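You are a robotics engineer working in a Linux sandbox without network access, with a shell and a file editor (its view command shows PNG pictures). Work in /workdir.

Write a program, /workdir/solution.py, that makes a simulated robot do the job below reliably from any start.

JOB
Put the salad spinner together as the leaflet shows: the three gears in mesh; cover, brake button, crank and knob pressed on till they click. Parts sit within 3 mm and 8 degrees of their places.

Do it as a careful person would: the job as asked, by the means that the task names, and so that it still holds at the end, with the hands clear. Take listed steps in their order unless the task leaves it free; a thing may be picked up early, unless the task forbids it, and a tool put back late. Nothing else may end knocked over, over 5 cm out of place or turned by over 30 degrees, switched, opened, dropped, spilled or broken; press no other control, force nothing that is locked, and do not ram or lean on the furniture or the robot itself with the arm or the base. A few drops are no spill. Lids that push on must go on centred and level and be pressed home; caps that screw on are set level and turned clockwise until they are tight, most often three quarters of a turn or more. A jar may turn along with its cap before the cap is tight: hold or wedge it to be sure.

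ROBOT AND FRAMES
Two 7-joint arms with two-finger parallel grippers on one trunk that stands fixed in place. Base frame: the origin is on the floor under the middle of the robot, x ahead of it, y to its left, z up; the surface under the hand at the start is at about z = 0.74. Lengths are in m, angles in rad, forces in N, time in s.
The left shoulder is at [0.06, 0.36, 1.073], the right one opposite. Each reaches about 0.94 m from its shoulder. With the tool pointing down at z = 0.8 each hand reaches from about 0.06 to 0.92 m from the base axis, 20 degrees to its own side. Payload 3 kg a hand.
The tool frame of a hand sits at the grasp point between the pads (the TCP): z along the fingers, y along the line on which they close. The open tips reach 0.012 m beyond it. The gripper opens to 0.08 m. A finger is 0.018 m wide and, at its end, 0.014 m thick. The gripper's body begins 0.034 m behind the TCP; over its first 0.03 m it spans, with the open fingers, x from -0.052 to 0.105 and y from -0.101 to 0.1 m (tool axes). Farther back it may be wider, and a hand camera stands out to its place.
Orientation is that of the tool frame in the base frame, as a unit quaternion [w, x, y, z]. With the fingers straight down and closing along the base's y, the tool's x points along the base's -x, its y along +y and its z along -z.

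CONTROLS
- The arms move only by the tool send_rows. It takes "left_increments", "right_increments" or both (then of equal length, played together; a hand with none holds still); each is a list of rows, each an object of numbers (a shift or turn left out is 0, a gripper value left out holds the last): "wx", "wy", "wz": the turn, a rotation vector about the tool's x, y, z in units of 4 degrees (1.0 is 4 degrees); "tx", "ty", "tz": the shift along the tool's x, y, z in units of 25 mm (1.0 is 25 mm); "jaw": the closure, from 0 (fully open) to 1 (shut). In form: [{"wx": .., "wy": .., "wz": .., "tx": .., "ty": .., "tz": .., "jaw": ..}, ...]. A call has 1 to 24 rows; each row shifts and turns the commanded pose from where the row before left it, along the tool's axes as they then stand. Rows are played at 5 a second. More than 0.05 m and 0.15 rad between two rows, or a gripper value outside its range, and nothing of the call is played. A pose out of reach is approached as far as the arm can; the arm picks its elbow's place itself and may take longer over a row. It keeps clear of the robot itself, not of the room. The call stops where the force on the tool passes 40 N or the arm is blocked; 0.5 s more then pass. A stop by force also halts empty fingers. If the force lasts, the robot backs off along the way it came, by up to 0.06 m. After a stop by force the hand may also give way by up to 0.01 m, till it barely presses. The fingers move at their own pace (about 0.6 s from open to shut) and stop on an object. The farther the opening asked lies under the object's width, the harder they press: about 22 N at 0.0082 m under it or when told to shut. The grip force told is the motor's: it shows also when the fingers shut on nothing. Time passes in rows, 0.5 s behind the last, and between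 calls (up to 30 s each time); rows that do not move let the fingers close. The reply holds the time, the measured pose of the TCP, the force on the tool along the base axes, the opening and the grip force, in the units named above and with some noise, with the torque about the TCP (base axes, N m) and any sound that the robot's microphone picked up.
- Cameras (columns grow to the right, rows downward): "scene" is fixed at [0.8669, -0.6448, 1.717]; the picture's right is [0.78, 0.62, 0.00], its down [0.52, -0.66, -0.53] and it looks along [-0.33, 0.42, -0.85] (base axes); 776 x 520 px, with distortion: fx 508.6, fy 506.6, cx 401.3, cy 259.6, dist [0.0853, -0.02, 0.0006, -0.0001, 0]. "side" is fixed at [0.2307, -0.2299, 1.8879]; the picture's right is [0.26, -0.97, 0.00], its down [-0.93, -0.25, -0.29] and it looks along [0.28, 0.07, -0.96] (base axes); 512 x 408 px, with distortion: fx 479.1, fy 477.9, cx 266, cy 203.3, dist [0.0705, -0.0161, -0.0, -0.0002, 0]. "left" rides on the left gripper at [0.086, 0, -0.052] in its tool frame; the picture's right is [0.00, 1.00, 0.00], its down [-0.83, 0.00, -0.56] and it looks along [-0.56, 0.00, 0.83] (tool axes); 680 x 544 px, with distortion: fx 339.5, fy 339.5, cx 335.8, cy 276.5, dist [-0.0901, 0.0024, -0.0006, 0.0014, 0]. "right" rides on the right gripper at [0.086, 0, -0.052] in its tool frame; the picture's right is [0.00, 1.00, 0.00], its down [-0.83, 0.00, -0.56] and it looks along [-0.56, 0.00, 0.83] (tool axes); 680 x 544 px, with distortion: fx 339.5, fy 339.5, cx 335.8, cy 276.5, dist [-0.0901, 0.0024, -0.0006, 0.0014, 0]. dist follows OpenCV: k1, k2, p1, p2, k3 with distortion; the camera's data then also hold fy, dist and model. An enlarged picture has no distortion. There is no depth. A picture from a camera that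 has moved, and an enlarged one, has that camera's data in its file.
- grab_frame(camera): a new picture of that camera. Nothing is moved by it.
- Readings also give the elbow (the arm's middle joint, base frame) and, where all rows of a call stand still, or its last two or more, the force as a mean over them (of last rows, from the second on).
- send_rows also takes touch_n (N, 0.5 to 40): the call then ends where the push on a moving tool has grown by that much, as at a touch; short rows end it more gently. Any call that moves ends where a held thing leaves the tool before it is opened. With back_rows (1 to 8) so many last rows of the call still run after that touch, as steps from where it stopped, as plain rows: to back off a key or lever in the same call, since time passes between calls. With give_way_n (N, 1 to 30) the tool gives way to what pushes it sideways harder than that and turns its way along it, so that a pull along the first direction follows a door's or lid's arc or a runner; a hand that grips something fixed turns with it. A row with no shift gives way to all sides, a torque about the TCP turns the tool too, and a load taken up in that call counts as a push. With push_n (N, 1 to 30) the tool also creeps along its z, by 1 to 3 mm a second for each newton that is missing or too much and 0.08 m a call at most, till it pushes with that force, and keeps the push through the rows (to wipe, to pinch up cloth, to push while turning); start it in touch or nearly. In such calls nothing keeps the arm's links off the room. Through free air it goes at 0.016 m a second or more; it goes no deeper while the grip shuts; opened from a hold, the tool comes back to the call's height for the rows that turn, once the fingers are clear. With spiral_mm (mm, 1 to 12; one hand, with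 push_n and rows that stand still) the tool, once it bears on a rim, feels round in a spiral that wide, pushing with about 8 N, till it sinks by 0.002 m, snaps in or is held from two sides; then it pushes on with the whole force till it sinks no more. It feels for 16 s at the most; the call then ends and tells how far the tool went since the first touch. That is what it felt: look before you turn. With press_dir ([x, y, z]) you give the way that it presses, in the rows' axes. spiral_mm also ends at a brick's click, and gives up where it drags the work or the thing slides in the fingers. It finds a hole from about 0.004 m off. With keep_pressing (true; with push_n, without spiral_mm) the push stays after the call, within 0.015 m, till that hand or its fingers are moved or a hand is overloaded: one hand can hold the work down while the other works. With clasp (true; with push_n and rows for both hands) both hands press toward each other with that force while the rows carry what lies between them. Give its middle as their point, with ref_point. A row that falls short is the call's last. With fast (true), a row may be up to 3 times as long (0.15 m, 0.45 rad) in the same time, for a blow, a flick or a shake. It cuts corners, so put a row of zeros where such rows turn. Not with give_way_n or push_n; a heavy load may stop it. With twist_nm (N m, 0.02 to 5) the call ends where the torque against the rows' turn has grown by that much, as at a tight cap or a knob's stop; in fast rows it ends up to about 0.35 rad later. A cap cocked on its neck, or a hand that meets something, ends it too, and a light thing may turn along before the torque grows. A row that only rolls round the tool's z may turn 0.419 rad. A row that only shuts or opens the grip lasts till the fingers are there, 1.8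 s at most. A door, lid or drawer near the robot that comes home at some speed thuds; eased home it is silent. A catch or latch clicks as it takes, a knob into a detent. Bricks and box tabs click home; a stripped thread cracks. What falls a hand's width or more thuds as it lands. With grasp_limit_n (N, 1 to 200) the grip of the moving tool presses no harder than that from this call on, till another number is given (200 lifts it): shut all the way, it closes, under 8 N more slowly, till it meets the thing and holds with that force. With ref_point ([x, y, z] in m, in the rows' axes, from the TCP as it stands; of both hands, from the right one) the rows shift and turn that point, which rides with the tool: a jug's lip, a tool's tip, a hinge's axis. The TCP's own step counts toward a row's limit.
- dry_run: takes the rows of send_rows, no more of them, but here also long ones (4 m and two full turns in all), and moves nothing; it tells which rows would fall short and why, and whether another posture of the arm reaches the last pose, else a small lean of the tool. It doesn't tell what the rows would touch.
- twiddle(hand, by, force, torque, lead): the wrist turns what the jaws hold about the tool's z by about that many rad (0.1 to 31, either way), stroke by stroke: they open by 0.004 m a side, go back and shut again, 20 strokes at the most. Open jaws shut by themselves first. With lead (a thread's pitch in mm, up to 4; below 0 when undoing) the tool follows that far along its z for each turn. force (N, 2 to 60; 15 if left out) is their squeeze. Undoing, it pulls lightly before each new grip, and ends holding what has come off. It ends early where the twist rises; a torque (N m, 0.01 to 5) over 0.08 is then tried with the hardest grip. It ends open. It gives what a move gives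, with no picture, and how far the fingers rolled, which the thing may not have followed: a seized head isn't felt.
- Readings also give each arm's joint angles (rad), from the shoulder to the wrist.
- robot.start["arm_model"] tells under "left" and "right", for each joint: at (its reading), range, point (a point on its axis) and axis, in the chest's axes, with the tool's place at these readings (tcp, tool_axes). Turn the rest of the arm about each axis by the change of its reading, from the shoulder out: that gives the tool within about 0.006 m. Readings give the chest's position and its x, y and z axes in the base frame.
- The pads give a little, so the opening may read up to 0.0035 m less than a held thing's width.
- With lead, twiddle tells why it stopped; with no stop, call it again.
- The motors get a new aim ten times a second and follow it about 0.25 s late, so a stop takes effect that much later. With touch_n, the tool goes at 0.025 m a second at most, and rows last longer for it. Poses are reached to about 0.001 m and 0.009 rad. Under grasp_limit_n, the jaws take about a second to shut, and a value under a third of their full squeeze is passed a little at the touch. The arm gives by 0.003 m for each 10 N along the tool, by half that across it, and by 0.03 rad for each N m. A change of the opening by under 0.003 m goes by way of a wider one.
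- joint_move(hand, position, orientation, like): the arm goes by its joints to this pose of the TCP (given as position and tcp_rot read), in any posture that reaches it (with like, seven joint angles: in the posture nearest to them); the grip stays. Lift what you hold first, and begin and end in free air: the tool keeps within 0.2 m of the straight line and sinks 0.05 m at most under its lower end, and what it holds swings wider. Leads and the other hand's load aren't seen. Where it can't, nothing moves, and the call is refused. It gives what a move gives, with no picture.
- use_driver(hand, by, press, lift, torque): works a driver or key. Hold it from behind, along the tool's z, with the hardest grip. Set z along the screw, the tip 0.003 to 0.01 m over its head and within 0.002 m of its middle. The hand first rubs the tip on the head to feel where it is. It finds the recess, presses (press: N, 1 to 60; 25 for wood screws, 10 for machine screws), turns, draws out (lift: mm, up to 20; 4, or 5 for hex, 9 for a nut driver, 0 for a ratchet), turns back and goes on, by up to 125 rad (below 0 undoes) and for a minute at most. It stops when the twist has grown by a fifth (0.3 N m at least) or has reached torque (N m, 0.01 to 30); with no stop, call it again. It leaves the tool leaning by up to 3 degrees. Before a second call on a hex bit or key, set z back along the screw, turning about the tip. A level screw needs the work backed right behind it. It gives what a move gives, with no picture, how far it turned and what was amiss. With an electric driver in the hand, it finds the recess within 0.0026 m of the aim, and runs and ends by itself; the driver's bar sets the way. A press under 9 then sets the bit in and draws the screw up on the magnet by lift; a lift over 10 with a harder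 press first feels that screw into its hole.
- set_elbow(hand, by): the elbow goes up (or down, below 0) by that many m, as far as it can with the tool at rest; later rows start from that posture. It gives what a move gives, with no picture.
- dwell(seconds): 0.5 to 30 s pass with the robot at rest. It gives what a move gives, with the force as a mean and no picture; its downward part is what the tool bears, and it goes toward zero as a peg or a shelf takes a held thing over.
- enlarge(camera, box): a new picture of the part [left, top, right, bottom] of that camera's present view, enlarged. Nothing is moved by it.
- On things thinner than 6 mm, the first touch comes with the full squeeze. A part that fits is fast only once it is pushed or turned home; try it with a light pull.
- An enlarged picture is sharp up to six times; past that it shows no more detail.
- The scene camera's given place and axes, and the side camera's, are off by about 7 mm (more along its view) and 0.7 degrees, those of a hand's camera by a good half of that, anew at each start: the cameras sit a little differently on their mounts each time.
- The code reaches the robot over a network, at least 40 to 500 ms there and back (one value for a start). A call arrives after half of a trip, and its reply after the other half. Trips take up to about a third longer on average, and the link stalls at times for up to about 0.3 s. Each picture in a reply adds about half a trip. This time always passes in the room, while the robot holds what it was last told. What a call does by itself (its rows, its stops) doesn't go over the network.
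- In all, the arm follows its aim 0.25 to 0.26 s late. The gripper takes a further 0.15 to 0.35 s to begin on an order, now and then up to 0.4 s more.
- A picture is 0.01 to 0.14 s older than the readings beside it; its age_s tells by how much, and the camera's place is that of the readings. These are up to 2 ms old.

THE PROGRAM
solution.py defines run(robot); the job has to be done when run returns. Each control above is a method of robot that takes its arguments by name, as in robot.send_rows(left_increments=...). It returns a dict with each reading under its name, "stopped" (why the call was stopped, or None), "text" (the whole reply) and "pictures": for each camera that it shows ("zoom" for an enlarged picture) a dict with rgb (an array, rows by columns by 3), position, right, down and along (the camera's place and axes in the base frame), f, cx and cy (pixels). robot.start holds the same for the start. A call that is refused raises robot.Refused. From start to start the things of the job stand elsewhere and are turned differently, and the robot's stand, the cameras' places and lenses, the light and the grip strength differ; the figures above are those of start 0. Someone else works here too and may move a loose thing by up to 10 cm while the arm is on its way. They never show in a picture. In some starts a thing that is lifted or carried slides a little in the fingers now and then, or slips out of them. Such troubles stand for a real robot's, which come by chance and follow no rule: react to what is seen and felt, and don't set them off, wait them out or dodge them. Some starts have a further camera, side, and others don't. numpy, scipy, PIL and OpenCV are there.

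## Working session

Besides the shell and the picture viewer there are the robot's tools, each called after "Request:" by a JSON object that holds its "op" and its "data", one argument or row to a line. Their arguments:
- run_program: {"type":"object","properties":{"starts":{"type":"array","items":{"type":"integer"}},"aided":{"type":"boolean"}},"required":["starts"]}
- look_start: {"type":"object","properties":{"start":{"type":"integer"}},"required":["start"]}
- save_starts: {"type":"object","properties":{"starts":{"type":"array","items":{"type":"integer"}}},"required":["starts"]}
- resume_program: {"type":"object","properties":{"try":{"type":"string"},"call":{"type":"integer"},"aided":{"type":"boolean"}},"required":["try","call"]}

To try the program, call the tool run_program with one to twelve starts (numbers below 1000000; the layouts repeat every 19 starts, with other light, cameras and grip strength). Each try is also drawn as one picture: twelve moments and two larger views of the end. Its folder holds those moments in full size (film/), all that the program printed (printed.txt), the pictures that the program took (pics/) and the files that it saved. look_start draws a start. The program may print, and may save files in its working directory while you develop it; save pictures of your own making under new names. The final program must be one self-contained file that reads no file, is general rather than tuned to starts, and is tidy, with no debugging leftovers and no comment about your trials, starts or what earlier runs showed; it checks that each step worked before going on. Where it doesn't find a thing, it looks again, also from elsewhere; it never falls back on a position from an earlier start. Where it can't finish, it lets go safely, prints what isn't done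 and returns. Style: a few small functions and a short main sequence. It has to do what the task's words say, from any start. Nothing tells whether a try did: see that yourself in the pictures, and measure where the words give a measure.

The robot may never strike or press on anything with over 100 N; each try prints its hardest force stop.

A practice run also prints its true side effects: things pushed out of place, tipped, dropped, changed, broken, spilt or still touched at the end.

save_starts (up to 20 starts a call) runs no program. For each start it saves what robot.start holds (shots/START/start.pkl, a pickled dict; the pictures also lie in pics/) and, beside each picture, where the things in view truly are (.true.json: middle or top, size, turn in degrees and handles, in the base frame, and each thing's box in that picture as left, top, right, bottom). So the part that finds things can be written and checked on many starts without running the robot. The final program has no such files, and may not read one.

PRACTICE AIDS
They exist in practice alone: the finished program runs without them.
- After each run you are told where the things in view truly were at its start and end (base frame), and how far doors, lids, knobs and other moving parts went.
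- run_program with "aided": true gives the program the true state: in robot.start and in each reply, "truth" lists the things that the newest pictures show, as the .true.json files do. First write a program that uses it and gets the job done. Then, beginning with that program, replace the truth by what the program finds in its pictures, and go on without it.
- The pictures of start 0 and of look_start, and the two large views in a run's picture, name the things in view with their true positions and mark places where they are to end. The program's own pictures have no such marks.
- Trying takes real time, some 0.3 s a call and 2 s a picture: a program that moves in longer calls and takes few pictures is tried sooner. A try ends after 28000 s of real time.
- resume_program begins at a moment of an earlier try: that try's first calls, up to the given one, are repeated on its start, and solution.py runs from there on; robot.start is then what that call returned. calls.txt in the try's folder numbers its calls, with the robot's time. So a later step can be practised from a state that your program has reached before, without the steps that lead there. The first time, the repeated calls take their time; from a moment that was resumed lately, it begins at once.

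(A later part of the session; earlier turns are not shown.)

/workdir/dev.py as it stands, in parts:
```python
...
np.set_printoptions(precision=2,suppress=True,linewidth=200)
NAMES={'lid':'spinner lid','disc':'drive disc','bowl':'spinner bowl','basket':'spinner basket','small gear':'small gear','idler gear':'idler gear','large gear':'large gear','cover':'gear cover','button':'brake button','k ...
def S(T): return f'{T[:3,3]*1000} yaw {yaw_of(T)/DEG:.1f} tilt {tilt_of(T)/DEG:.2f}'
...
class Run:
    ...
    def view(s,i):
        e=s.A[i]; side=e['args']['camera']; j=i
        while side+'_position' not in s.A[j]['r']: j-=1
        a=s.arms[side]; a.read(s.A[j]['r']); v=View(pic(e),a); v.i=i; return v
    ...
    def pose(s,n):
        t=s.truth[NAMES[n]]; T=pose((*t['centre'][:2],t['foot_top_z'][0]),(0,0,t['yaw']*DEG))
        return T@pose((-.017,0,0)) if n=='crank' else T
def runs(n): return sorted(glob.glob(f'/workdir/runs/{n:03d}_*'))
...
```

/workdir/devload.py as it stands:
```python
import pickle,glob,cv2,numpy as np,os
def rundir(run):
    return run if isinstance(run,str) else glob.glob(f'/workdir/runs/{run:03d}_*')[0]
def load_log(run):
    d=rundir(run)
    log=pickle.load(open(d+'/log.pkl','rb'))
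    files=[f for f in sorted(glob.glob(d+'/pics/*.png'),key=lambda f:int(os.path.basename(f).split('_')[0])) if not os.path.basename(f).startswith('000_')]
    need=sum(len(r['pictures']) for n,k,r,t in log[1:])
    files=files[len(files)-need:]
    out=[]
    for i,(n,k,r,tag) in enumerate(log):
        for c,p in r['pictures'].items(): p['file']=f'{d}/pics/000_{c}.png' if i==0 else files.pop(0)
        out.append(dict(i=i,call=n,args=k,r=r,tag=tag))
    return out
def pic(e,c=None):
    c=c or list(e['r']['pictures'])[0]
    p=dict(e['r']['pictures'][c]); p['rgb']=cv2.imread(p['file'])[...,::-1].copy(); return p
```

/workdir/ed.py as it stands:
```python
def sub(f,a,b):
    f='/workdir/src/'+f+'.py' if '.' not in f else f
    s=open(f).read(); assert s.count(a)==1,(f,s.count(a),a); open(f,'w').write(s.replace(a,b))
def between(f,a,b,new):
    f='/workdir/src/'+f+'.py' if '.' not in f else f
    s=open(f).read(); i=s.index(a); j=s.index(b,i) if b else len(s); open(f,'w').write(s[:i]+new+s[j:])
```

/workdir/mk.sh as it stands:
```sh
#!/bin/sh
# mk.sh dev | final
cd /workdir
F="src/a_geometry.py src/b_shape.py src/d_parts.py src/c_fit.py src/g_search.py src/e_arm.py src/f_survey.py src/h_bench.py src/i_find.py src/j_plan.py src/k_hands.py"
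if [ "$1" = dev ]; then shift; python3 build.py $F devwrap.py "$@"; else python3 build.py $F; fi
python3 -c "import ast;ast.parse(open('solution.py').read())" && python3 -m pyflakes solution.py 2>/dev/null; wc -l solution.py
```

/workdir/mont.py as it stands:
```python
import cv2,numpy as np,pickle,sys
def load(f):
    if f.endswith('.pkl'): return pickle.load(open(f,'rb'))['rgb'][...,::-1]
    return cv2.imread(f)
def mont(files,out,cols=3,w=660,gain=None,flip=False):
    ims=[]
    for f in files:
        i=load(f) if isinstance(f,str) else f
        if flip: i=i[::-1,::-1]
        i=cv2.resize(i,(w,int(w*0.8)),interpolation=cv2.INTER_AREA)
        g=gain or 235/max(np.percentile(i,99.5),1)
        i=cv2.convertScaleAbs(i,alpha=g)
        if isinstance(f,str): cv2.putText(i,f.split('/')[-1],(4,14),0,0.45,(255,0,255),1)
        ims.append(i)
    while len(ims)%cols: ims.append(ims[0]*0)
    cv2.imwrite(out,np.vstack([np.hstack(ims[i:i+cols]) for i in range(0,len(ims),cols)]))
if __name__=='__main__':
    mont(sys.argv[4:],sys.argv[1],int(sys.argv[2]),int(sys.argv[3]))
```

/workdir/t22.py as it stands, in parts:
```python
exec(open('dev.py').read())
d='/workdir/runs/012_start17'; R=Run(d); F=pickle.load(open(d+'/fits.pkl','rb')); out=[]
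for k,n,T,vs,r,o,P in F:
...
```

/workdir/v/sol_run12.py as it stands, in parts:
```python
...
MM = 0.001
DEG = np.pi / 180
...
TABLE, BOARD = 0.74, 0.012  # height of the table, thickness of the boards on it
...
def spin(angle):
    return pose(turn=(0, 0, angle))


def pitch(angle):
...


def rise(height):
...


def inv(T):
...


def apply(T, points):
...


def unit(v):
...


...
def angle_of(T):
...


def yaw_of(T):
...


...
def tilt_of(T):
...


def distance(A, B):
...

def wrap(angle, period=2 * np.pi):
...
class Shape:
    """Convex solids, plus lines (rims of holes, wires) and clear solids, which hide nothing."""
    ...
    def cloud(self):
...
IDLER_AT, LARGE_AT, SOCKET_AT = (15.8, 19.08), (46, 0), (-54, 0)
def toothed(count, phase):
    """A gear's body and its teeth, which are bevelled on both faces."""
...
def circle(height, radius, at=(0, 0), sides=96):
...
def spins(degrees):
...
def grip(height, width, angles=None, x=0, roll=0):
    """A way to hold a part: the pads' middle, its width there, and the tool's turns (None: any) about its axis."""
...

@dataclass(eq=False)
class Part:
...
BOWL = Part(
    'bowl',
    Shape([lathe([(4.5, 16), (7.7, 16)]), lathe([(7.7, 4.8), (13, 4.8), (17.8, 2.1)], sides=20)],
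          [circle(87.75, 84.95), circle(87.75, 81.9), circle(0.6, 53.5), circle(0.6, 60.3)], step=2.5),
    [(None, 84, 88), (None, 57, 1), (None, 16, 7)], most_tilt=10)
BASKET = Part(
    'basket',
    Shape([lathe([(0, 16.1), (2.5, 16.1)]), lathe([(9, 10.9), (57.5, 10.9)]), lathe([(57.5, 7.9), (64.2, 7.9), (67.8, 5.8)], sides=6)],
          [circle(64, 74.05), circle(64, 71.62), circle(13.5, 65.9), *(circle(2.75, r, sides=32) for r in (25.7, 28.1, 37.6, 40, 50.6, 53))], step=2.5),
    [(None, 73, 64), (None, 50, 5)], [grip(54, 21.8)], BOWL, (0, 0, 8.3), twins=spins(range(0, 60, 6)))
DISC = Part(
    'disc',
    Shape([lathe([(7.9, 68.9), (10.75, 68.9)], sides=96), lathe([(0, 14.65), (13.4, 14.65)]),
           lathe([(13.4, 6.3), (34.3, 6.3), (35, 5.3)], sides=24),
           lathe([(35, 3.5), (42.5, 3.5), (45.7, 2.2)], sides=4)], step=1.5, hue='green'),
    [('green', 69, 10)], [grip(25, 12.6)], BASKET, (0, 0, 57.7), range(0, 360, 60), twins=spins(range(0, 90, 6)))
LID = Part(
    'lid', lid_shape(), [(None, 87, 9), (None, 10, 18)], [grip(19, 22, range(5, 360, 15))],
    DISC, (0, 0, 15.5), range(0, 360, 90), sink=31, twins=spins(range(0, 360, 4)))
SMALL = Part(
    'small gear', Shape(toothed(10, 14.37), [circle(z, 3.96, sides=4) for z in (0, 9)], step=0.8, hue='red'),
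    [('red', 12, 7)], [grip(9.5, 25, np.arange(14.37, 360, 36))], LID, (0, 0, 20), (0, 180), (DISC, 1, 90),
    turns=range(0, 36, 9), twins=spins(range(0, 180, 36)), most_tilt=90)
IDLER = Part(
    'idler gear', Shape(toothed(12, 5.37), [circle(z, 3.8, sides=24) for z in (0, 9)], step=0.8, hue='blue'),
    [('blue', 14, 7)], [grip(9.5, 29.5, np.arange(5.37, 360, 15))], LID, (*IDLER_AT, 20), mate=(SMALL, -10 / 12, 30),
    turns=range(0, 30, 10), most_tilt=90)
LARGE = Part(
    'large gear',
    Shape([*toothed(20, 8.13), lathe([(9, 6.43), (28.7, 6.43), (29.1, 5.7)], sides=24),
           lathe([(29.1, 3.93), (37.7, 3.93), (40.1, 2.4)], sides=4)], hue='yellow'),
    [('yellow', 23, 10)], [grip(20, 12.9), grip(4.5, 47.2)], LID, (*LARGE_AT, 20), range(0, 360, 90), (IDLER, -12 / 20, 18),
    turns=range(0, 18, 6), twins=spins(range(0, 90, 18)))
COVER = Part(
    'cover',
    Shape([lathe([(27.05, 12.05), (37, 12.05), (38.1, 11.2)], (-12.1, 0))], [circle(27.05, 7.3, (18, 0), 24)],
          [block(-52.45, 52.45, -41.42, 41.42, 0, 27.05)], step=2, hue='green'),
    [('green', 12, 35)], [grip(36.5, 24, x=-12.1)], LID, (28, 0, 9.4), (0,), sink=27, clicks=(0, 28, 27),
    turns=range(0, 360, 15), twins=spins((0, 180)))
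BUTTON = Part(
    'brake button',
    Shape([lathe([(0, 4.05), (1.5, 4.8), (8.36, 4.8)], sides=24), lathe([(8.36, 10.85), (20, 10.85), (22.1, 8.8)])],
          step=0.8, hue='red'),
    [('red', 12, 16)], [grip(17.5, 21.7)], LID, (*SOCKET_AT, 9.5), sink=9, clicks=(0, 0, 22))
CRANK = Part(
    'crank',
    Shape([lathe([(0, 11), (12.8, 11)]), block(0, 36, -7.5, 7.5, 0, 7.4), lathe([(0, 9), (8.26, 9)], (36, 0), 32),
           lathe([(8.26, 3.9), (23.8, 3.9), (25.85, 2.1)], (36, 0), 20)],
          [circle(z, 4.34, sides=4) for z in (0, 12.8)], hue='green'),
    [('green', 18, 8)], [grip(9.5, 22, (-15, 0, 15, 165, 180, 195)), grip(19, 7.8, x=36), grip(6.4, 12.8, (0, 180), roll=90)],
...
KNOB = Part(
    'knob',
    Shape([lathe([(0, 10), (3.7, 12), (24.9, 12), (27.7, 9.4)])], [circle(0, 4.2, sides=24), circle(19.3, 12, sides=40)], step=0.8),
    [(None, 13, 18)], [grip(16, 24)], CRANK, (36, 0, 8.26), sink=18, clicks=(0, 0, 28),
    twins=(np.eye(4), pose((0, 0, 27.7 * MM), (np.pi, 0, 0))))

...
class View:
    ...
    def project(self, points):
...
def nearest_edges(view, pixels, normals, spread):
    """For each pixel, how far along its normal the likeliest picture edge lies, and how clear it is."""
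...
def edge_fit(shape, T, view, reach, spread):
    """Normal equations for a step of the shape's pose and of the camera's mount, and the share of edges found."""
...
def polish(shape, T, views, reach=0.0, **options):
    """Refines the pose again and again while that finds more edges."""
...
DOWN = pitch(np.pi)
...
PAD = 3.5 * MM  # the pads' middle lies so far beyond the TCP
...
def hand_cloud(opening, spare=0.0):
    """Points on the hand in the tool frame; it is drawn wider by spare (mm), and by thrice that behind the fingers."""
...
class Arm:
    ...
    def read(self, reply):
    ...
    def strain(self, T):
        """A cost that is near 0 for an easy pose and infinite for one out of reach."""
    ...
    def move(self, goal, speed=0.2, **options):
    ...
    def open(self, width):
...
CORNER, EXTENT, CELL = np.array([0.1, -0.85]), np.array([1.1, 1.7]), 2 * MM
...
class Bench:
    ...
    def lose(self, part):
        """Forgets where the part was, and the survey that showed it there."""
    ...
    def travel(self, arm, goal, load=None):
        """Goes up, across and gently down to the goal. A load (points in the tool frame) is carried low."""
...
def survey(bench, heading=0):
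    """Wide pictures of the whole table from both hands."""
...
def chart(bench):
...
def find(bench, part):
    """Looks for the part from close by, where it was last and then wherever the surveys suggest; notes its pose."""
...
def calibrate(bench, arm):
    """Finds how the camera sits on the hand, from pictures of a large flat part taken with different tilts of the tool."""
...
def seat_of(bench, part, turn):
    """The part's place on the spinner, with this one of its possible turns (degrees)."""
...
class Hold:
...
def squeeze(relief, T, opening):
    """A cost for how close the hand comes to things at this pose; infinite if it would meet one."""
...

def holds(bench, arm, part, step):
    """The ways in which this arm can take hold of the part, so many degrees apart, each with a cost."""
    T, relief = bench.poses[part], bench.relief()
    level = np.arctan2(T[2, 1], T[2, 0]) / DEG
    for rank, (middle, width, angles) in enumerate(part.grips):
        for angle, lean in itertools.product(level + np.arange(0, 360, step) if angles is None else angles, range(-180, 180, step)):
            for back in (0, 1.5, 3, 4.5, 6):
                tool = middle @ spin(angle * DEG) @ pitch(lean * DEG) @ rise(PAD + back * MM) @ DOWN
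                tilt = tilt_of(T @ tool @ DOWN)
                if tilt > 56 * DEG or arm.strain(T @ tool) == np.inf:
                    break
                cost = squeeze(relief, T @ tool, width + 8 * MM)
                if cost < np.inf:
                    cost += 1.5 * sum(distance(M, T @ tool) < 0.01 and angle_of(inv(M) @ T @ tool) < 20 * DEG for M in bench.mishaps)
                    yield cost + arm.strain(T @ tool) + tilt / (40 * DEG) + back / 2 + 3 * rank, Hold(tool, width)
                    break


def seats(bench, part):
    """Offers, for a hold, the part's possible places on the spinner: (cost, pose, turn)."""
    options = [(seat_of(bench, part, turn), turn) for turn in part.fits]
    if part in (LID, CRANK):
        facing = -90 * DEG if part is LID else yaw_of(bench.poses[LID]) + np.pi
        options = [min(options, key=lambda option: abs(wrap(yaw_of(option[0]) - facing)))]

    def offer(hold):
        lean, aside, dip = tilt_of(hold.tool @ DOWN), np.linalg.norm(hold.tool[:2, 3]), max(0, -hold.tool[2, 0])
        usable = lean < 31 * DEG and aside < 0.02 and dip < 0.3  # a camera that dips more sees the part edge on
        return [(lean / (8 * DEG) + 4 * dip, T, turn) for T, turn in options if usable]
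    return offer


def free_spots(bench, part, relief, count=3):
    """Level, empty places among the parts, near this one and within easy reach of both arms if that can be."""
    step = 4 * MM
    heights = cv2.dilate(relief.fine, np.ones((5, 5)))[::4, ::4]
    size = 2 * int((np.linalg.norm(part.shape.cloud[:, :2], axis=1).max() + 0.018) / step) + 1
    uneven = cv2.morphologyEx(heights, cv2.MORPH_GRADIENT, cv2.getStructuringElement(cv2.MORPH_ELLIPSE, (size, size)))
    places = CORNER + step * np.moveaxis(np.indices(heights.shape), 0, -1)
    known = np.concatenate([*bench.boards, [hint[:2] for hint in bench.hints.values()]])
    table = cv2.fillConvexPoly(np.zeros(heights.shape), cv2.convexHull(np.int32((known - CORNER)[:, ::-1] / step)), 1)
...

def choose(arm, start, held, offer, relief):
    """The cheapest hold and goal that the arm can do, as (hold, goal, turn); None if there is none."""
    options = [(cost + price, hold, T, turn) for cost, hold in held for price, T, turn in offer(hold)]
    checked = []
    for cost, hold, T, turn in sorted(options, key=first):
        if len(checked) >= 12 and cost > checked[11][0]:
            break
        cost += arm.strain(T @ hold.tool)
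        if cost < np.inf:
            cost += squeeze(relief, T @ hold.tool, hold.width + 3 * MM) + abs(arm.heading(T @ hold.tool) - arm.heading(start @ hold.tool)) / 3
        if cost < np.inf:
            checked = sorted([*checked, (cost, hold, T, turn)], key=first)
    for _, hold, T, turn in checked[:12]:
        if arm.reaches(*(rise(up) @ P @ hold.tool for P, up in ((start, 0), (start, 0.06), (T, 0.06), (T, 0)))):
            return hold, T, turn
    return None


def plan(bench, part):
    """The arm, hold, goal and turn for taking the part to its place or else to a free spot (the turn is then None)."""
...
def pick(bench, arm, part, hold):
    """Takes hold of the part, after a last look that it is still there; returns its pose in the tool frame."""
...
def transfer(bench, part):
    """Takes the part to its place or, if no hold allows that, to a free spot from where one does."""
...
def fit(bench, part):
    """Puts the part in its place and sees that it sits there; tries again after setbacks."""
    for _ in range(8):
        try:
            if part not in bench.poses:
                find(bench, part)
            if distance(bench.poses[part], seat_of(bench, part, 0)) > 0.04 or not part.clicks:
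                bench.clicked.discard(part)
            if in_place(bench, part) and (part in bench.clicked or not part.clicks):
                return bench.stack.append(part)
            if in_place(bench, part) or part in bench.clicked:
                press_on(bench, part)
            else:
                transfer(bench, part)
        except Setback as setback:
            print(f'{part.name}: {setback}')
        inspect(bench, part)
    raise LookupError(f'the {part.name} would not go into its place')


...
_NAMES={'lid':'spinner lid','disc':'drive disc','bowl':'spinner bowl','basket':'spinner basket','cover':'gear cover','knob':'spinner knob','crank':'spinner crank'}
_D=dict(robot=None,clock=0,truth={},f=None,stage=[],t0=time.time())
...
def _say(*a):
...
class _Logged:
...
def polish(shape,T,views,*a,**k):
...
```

```bash
cd /workdir && cat > t19.py <<'E'
from ed import *
between('j_plan','def holds(','def choose','''def holds(bench, arm, part, step):
    """The ways in which this arm can take hold of the part, so many degrees apart, each with a cost."""
    T, relief = bench.poses[part], bench.relief()
    level = np.arctan2(T[2, 1], T[2, 0]) / DEG
    for rank, (middle, width, angles) in enumerate(part.grips):
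        for turn, lean in itertools.product(spins(level + np.arange(0, 360, step) if angles is None else angles), range(-180, 180, 5)):
            for back in (0, 1.5, 3, 4.5, 6):
                tool = middle @ turn @ pitch(lean * DEG) @ rise(PAD + back * MM) @ DOWN
                tilt = tilt_of(T @ tool @ DOWN)
                if tilt > 56 * DEG or arm.strain(T @ tool) == np.inf:
                    break
                cost = squeeze(relief, T @ tool, width + 8 * MM)
                if cost < np.inf:
                    cost += 1.5 * sum(distance(M, T @ tool) < 0.01 and angle_of(inv(M) @ T @ tool) < 20 * DEG for M in bench.mishaps)
                    yield cost + arm.strain(T @ tool) + tilt / (40 * DEG) + back / 2 + 2 * rank, Hold(tool, width)
                    break


def seats(bench, part):
    """Offers, for a hold, the part's possible places on the spinner: (cost, pose, turn)."""
    options = [(seat_of(bench, part, turn), turn) for turn in part.fits]
    if part in (LID, CRANK):
        facing = -90 * DEG if part is LID else yaw_of(bench.poses[LID]) + np.pi
        options = [min(options, key=lambda option: abs(wrap(yaw_of(option[0]) - facing)))]

    def offer(hold):
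        lean, aside, dip = tilt_of(hold.tool @ DOWN), np.linalg.norm(hold.tool[:2, 3]), max(0, -hold.tool[2, 0])
        usable = lean < 31 * DEG and aside < 0.02 and dip < 0.2  # a camera that dips more sees the part edge on
        return [(lean / (8 * DEG) + 4 * dip, T, turn) for T, turn in options if usable]
    return offer


def free_spots(bench, part, relief, count=4):
    """Level, empty places among the parts: if that can be, near this one, clear of tall things and within both arms' reach."""
    step = 4 * MM
    heights = cv2.dilate(relief.fine, np.ones((5, 5)))[::4, ::4]
    size = 2 * int((np.linalg.norm(part.shape.cloud[:, :2], axis=1).max() + 0.022) / step) + 1
    uneven = cv2.morphologyEx(heights, cv2.MORPH_GRADIENT, cv2.getStructuringElement(cv2.MORPH_ELLIPSE, (size, size)))
    places = CORNER + step * np.moveaxis(np.indices(heights.shape), 0, -1)
    known = np.concatenate([*bench.boards, [hint[:2] for hint in bench.hints.values()]])
    table = cv2.fillConvexPoly(np.zeros(heights.shape), cv2.convexHull(np.int32((known - CORNER)[:, ::-1] / step)), 1)
    clear = step * cv2.distanceTransform(np.uint8(heights < TABLE + 0.035), cv2.DIST_L2, 5)
    cost = np.linalg.norm(places - bench.hints[part][:2], axis=2) + 4 * np.maximum(0, 0.13 - clear)
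    for arm in bench.arms:
        away = np.linalg.norm(places - arm.shoulder[:2], axis=2)
        cost += 3 * np.maximum(0, away - 0.72) + 3 * np.maximum(0, 0.42 - away)
    cost[(uneven > MM) | (heights > TABLE + BOARD + MM) | (table == 0)] = np.inf
    while count and cost.min() < np.inf:
        at = np.unravel_index(cost.argmin(), cost.shape)
        yield np.array([*places[at], heights[at]])
        cost[np.linalg.norm(places - places[at], axis=2) < 0.08] = np.inf
        count -= 1


def rests(bench, part, relief):
    """Offers, for a hold, ways to set the part down as upright and as handy as may be: (cost, pose, None)."""
    (middle, width, angles), seat = part.grips[0], seats(bench, part)
    tools = [middle @ turn @ rise(PAD) @ DOWN for turn in spins(range(0, 360, 30) if angles is None else angles)]
    wanted = [(arm, tool) for arm, tool in itertools.product(bench.arms, tools)
              if any(arm.strain(T @ tool) < 2 for _, T, _ in seat(Hold(tool, width)))]
    places = []
    for (rank, spot), turn in itertools.product(enumerate(free_spots(bench, part, relief)), spins(range(0, 360, 30))):
        T = pose(spot) @ turn
        places.append((rank / 2 + min([4] + [arm.strain(T @ tool) + squeeze(relief, T @ tool, width) for arm, tool in wanted]), T))

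    def offer(hold):
        stances = []
        for lean in range(-45, 60, 5):
            T = pitch(lean * DEG) @ DOWN @ inv(hold.tool)
            T = spin(-yaw_of(T)) @ T
            T = pose(-np.r_[apply(T, part.shape.middle)[:2], apply(T, part.shape.cloud[::7])[:, 2].min()]) @ T
            if apply(T @ hold.tool, hand_cloud(hold.width))[:, 2].min() > -0.5 * MM:
                stances.append((tilt_of(T) / (3 * DEG) + abs(lean) / 40, T))
        return [(cost + price, P @ T, None) for cost, T in sorted(stances, key=first)[:3] for price, P in places]
    return offer


''')
sub('d_parts','''@dataclass(eq=False)''','''def turned_over(height, about=0):
    """The pose of a part this high after half a turn round a level axis that points this way (degrees)."""
    return pose((0, 0, height * MM), np.pi * spin(about * DEG)[:3, 0])


@dataclass(eq=False)''')
between('d_parts','SMALL = Part(','LARGE = Part(','''SMALL = Part(
    'small gear', Shape(toothed(10, 14.37), [circle(0, 5.2, sides=4), circle(9, 3.96, sides=4)], step=0.8, hue='red'),
    [('red', 12, 7)], [grip(z, 25, np.arange(14.37, 360, 36)) for z in (9.5, -0.5)], LID, (0, 0, 20), (0, 180), (DISC, 1, 90),
    turns=range(0, 36, 9), twins=[T @ S for T in (np.eye(4), turned_over(9, 14.37)) for S in spins(range(0, 180, 36))],
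    most_tilt=90)
IDLER = Part(
    'idler gear', Shape(toothed(12, 5.37), [circle(0, 5.2, sides=24), circle(9, 3.8, sides=24)], step=0.8, hue='blue'),
    [('blue', 14, 7)], [grip(z, 29.5, np.arange(5.37, 360, 15)) for z in (9.5, -0.5)], LID, (*IDLER_AT, 20),
    mate=(SMALL, -10 / 12, 30), turns=range(0, 30, 10), twins=(np.eye(4), turned_over(9, 5.37)), most_tilt=90)
''')
sub('d_parts',"pose((0, 0, 27.7 * MM), (np.pi, 0, 0))","turned_over(27.7)")
sub('k_hands',"for _ in range(8):","for _ in range(12):")
E
python3 t19.py && (python3 fake.py 2 8 9 13 > v/f1.txt & python3 fake.py 14 18 0 > v/f2.txt; wait; cat v/f1.txt v/f2.txt | sed 's/-0/0/g')
cat > t23.py <<'E'
exec(open('dev.py').read())
from scipy.optimize import minimize
d='/workdir/runs/012_start17'; R=Run(d); F=pickle.load(open(d+'/fits.pkl','rb'))
for k,n,T,vs,r,o,P in F:
    if k=='search' and n=='idler gear':
        for c,s,m in vs: R.arms[s].mount=m
        V=[R.view(c) for c,s,m in vs]; T=r[0]
        for rad in np.arange(3.4,5.8,.2):
            sh=Shape([],[circle(9,rad,sides=24)],step=.5); print('%.1f:%.2f'%(rad,np.mean([edge_fit(sh,T,v,0,.3*MM)[2] for v in V])),end=' ')
        print(); print([round(polish(IDLER.shape,T@t,V)[1],3) for t in IDLER.twins])
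# basket bands
d='/workdir/runs/010_start9'; R=Run(d); F=pickle.load(open(d+'/fits.pkl','rb'))
for k,n,T,vs,r,o,P in F:
    for c,s,m in vs: R.arms[s].mount=m
v=R.view(217); T=pose((.71987,-.1502,.7857),(0,0,-159*DEG))
for z in np.arange(8,65,1.):
    row=[]
    for rad in (np.interp(z,[13.5,64],[65.9,74.05])+x for x in (0,)):
        a=np.linspace(0,2*np.pi,200); P=apply(T,np.c_[rad*np.cos(a),rad*np.sin(a),z+0*a]*MM); P2=apply(T,np.c_[rad*np.cos(a+.01),rad*np.sin(a+.01),z+0*a]*MM)
        near=(unit(v.T[:3,3]-T[:3,3])[:2]@unit(P[:,:2]-T[:2,3]).T)>.85
        u=v.project(P[near]); n=unit(v.project(P2[near])-u)[:,::-1]*(1,-1)
        off,cl=nearest_edges(v,u,n,1.2); print('%d:%.2f'%(z,np.mean(cl**.5*(abs(off)<1.5))),end=' ')
E
python3 t23.py
```

```text
2: bas:l0/0 dis:l0/0 lid:r0/0 small gear RELAY [0.39 0.11] sma:r0/0 idl:l15/1 lar:l0/0 cov:r0/0 bra:r0/0 cra:r15/1 kno:r0/0 157 s 31
8: bas:l0/0 dis:l0/0 lid:r0/0 sma:l0/0 idl:r0/0 lar:l0/0 cov:r0/0 bra:r0/0 crank RELAY [ 0.62 0.24] cra:r0/0 kno:r0/0 172 s 25
9: bas:l20/0 dis:r10/0 lid:r0/0 sma:l15/1 idl:r0/0 lar:r0/0 cov:r0/0 bra:r0/0 cra:r0/0 kno:r0/0 156 s 20
13: bas:l0/0 dis:l0/0 lid:r0/0 sma:l0/0 idl:l0/0 lar:l0/0 cov:r0/0 bra:r0/0 cra:r20/1 kno:r0/0 151 s 20
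14: bas:l0/0 dis:r0/0 lid:r0/0 sma:r0/0 idl:r0/0 lar:r0/0 cov:r0/0 bra:r10/4 cra:r0/0 kno:r0/0 142 s 29
18: bas:l0/0 dis:l0/0 lid:r0/0 sma:l0/0 idl:r0/0 lar:r0/0 cov:r0/0 bra:r0/0 crank RELAY [ 0.49 0.31] cra:r0/0 kno:r0/0 153 s 28
0: bas:l0/0 dis:l0/0 lid:r0/0 sma:l0/0 idl:r0/0 lar:r0/0 cov:r0/0 bra:r0/0 cra:r0/0 kno:r0/0 150 s 25
3.4:0.30 3.6:0.64 3.8:0.97 4.0:0.70 4.2:0.37 4.4:0.00 4.6:0.00 4.8:0.00 5.0:0.00 5.2:0.00 5.4:0.00 5.6:0.00 
[np.float64(0.654), np.float64(0.592)]
3.4:0.10 3.6:0.07 3.8:0.05 4.0:0.10 4.2:0.21 4.4:0.21 4.6:0.18 4.8:0.17 5.0:0.83 5.2:0.80 5.4:0.70 5.6:0.01 
[np.float64(0.626), np.float64(0.655)]Traceback (most recent call last):
  File "/workdir/t23.py", line 22, in <module>
    off,cl=nearest_edges(v,u,n,1.2); print('%d:%.2f'%(z,np.mean(cl**.5*(abs(off)<1.5))),end=' ')
           ~~~~~~~~~~~~~^^^^^^^^^^^
  File "/workdir/src/c_fit.py", line 109, in nearest_edges
    profile = sum(sample(view.image, line + k * beside) for k in (-1, 0, 1)) / 3
              ~~~^^^^^^^^^^^^^^^^^^^^^^^^^^^^^^^^^^^^^^^^^^^^^^^^^^^^^^^^^^^
  File "/workdir/src/c_fit.py", line 109, in <genexpr>
    profile = sum(sample(view.image, line + k * beside) for k in (-1, 0, 1)) / 3
                  ~~~~~~^^^^^^^^^^^^^^^^^^^^^^^^^^^^^^^
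  File "/workdir/src/c_fit.py", line 91, in sample
    return cv2.remap(image, pixels[..., 0], pixels[..., 1], cv2.INTER_LINEAR, borderMode=cv2.BORDER_REPLICATE)
           ~~~~~~~~~^^^^^^^^^^^^^^^^^^^^^^^^^^^^^^^^^^^^^^^^^^^^^^^^^^^^^^^^^^^^^^^^^^^^^^^^^^^^^^^^^^^^^^^^^^
cv2.error: OpenCV(4.12.0) /io/opencv/modules/imgproc/src/imgwarp.cpp:1703: error: (-215:Assertion failed) !_map1.empty() in function 'remap'
```

```bash
cd /workdir && sed -i 's/near=(unit(v.T\[:3,3\]-T\[:3,3\])\[:2\]/near=(unit(v.T[:2,3]-T[:2,3])/' t23.py && python3 t23.py | tail -1; sed -i 's/^from scipy.optimize.*//' t23.py; cat > t24.py <<'E'
exec(open('dev.py').read())
d='/workdir/runs/010_start9'; R=Run(d); F=pickle.load(open(d+'/fits.pkl','rb'))
for k,n,T,vs,r,o,P in F:
    for c,s,m in vs: R.arms[s].mount=m
v=R.view(217); T=pose((.71987,-.1502,.7857),(0,0,-159*DEG))
res=np.zeros((122,60)); zs=np.arange(4,65,.5); rs=np.arange(62,77,.25)
a=np.linspace(0,2*np.pi,300); toward=unit(v.T[:2,3]-T[:2,3])
for i,z in enumerate(zs):
    for j,rad in enumerate(rs):
        P=apply(T,np.c_[rad*np.cos(a),rad*np.sin(a),z+0*a]*MM); P2=apply(T,np.c_[rad*np.cos(a+.01),rad*np.sin(a+.01),z+0*a]*MM)
        near=(toward@unit(P[:,:2]-T[:2,3]).T)>.55
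        u=v.project(P[near]); n=unit(v.project(P2[near])-u)[:,::-1]*(1,-1)
        off,cl=nearest_edges(v,u,n,1.2); res[i,j]=np.mean(cl**.5*np.exp(-off**2/2))
from scipy.ndimage import maximum_filter
for i,j in np.argwhere((res==maximum_filter(res,(5,21)))&(res>.25)): print(zs[i],rs[j],round(res[i,j],2))
E
python3 t24.py
```

```text
8:0.02 9:0.03 10:0.33 11:0.09 12:0.17 13:0.24 14:0.39 15:0.21 16:0.28 17:0.31 18:0.11 19:0.10 20:0.23 21:0.31 22:0.38 23:0.19 24:0.20 25:0.14 26:0.10 27:0.07 28:0.13 29:0.12 30:0.21 31:0.02 32:0.30 33:0.23 34:0.24 35:0.00 36:0.00 37:0.21 38:0.54 39:0.00 40:0.43 41:0.09 42:0.08 43:0.15 44:0.11 45:0.03 46:0.07 47:0.03 48:0.24 49:0.03 50:0.00 51:0.00 52:0.47 53:0.27 54:0.03 55:0.04 56:0.03 57:0.07 58:0.04 59:0.11 60:0.00 61:0.00 62:0.00 63:0.02 64:0.27 7.0 63.75 0.26
10.0 63.25 0.32
13.5 65.75 0.34
17.5 68.75 0.37
18.5 64.5 0.27
20.0 69.0 0.39
25.0 72.75 0.5
28.0 72.5 0.64
32.5 62.75 0.33
33.0 69.75 0.25
33.0 76.75 0.26
35.0 70.5 0.26
36.0 67.0 0.37
37.5 73.0 0.5
41.0 73.25 0.65
48.0 70.5 0.27
49.5 65.75 0.37
50.0 74.0 0.45
53.0 73.75 0.57
61.0 74.75 0.35
63.0 62.0 0.3
63.5 67.25 0.29
64.0 71.75 0.5
```

```bash
cd /workdir && cat > t24.py <<'E'
exec(open('dev.py').read())
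sol=BASKET.shape.solids; base=[circle(64, 74.05), circle(64, 71.62), circle(13.5, 65.9), *(circle(2.75, r, sides=32) for r in (25.7, 28.1, 37.6, 40, 50.6, 53))]
bands=[circle(z,r) for z,r in ((28,72.6),(41,73.2),(53.2,73.8))]
more=[circle(z,r) for z,r in ((25,72.5),(37.6,73.1),(50.2,73.7))]
shapes=[Shape(sol,l,step=2.5) for l in (base,base+bands,base+bands+more)]
for d in runs(12)[:12:2]+['/workdir/runs/012_start28','/workdir/runs/010_start9']:
    R=Run(d); F=pickle.load(open(d+'/fits.pkl','rb'))
    for k,n,T,vs,r,o,P in F:
        for c,s,m in vs: R.arms[s].mount=m
    for e in R.A:
        if e['call']=='enlarge' and e['tag'] in('insert basket','pick basket'):
            v=R.view(e['i']); t=[t for t in e['r']['truth'] if t['name']=='spinner basket'][0]
            if t['tilt']>3: continue
            T=pose(t['centre'],(0,0,t['yaw']*DEG))@pose(-BASKET.shape.middle)
            s=''
            for sh in shapes:
                T2,q=polish(sh,T,[v],reach=5*MM,doubt=(2,2,2,5,5,5)); s+=' | %.2f %s %.1f'%(q,((T2-T)[:3,3]*1000).round(1),tilt_of(T2)/DEG)
            print(d[-7:],e['tag'][:4],'%.0f'%(np.arcsin(v.tool[2,0])/DEG),s)
E
python3 t24.py
```

```text
start13 pick 0  | 0.61 [-0.1  0.9  0.6] 0.1 | 0.52 [-0.1  1.   0.5] 0.1 | 0.42 [-0.2  1.   0.4] 0.3
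start15 pick -0  | 0.61 [ 0.3  0.3 -0.3] 0.2 | 0.52 [ 0.2  0.4 -0.4] 0.2 | 0.44 [ 0.2  0.4 -0.4] 0.3
start17 pick 0  | 0.57 [-0.5 -0.7 -0.3] 0.0 | 0.49 [-0.5 -0.6 -0.4] 0.1 | 0.40 [-0.5 -0.5 -0.5] 0.1
start20 pick 0  | 0.62 [-0.1  0.1  0.3] 0.2 | 0.53 [-0.2  0.1  0.2] 0.3 | 0.45 [-0.2  0.1  0.2] 0.3
_start5 pick 0  | 0.59 [-0.1  0.2  1.1] 0.3 | 0.48 [-0.1  0.2  1. ] 0.3 | 0.39 [-0.6  0.2  0.4] 0.9
start28 pick -0  | 0.69 [-0.6 -0.1  0.4] 0.3 | 0.55 [-0.6 -0.2  0.2] 0.2 | 0.45 [-0.6 -0.2  0.1] 0.4
start28 pick -0  | 0.65 [-0.4 -0.4  0.3] 0.1 | 0.54 [-0.4 -0.4  0.1] 0.1 | 0.46 [-0.4 -0.4  0.1] 0.1
_start9 pick 0  | 0.64 [-0.2  0.3  0.7] 0.2 | 0.55 [-0.2  0.3  0.6] 0.1 | 0.46 [-0.1  0.3  0.5] 0.1
```

```bash
cd /workdir && cat > t19.py <<'E'
from ed import *
sub('d_parts',"[circle(0, 5.2, sides=4), circle(9, 3.96, sides=4)]","[circle(0, 5.2, sides=4), circle(9, 3.96, sides=4)] * 2")
sub('d_parts',"[circle(0, 5.2, sides=24), circle(9, 3.8, sides=24)]","[circle(0, 5.1, sides=24), circle(9, 3.8, sides=24)] * 2")
E
python3 t19.py; cat > exp5.py <<'E'
# ---- experiment: drop parts, find them and stand them up
def _drop(bench,part,rng):
    arm,hold,goal,_=plan(bench,part)
    held=pick(bench,arm,part,hold)
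    p=np.array([bench.hints[BOWL][0]+rng.uniform(-.08,.0),bench.hints[BOWL][1]+np.sign(bench.hints[part][1]-bench.hints[BOWL][1])*rng.uniform(.2,.36),TABLE+rng.uniform(.08,.14)])
    T=pose(p,(0,0,arm.sign*-20*DEG))@pitch(rng.choice([-30,30,45,55])*DEG)@DOWN
    if arm.strain(T)==np.inf: T=pose(p)@pitch(35*DEG)@DOWN
    bench.travel(arm,T,apply(held,part.shape.cloud))
    try: arm.open(arm.opening+.02)
    finally:
        arm.robot.dwell(seconds=2); bench.lose(part); arm.move(rise(.05)@arm.tool)
def run(robot):
    _D['f']=open('trace.txt','w'); _D['robot']=r=_Logged(robot); _D['stage'].append('main')
    globals()['seats']=lambda b,p:(lambda h:[])
    rng=np.random.default_rng(int(abs(robot.start['left_position'][0]*1e6+robot.start['pictures']['scene']['position'][0]*1e5)))
    try:
        bench=Bench(r); survey(bench); chart(bench)
        for arm in bench.arms: calibrate(bench,arm)
        chart(bench)
        for part in (BOWL, DISC, LID, BASKET, LARGE, IDLER, BUTTON, SMALL, COVER, CRANK, KNOB):
            if part not in bench.poses: find(bench, part)
        for part in (SMALL,IDLER,LARGE,COVER,BUTTON,CRANK,KNOB):
            _say('=====',part.name); seq=[]
            try:
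                try: _drop(bench,part,rng)
                except Setback as e: _say('!! drop',e); bench.lose(part); bench.active.open(.06); bench.active.move(rise(.05)@bench.active.tool)
                for k in range(6):
                    find(bench,part); t=_D['truth'][_NAMES.get(part.name,part.name)]
                    seq.append('%.0f(%d)'%(tilt_of(bench.poses[part])/DEG,t['tilt']))
                    if tilt_of(bench.poses[part])<25*DEG: break
                    try: transfer(bench,part)
                    except Setback as e: seq.append('['+str(e)[:22]+']')
            except (Setback,LookupError) as e: seq.append('FAIL '+str(e))
            _say('RESULT',part.name,' '.join(seq))
    except Exception: traceback.print_exc(); traceback.print_exc(file=_D['f'])
    finally:
        _say('END real %.0f'%(time.time()-_D['t0'])); pickle.dump(r.log,open('log.pkl','wb')); pickle.dump(_FITS,open('fits.pkl','wb'))
E
./mk.sh dev exp5.py
```

```text
1494 solution.py
```

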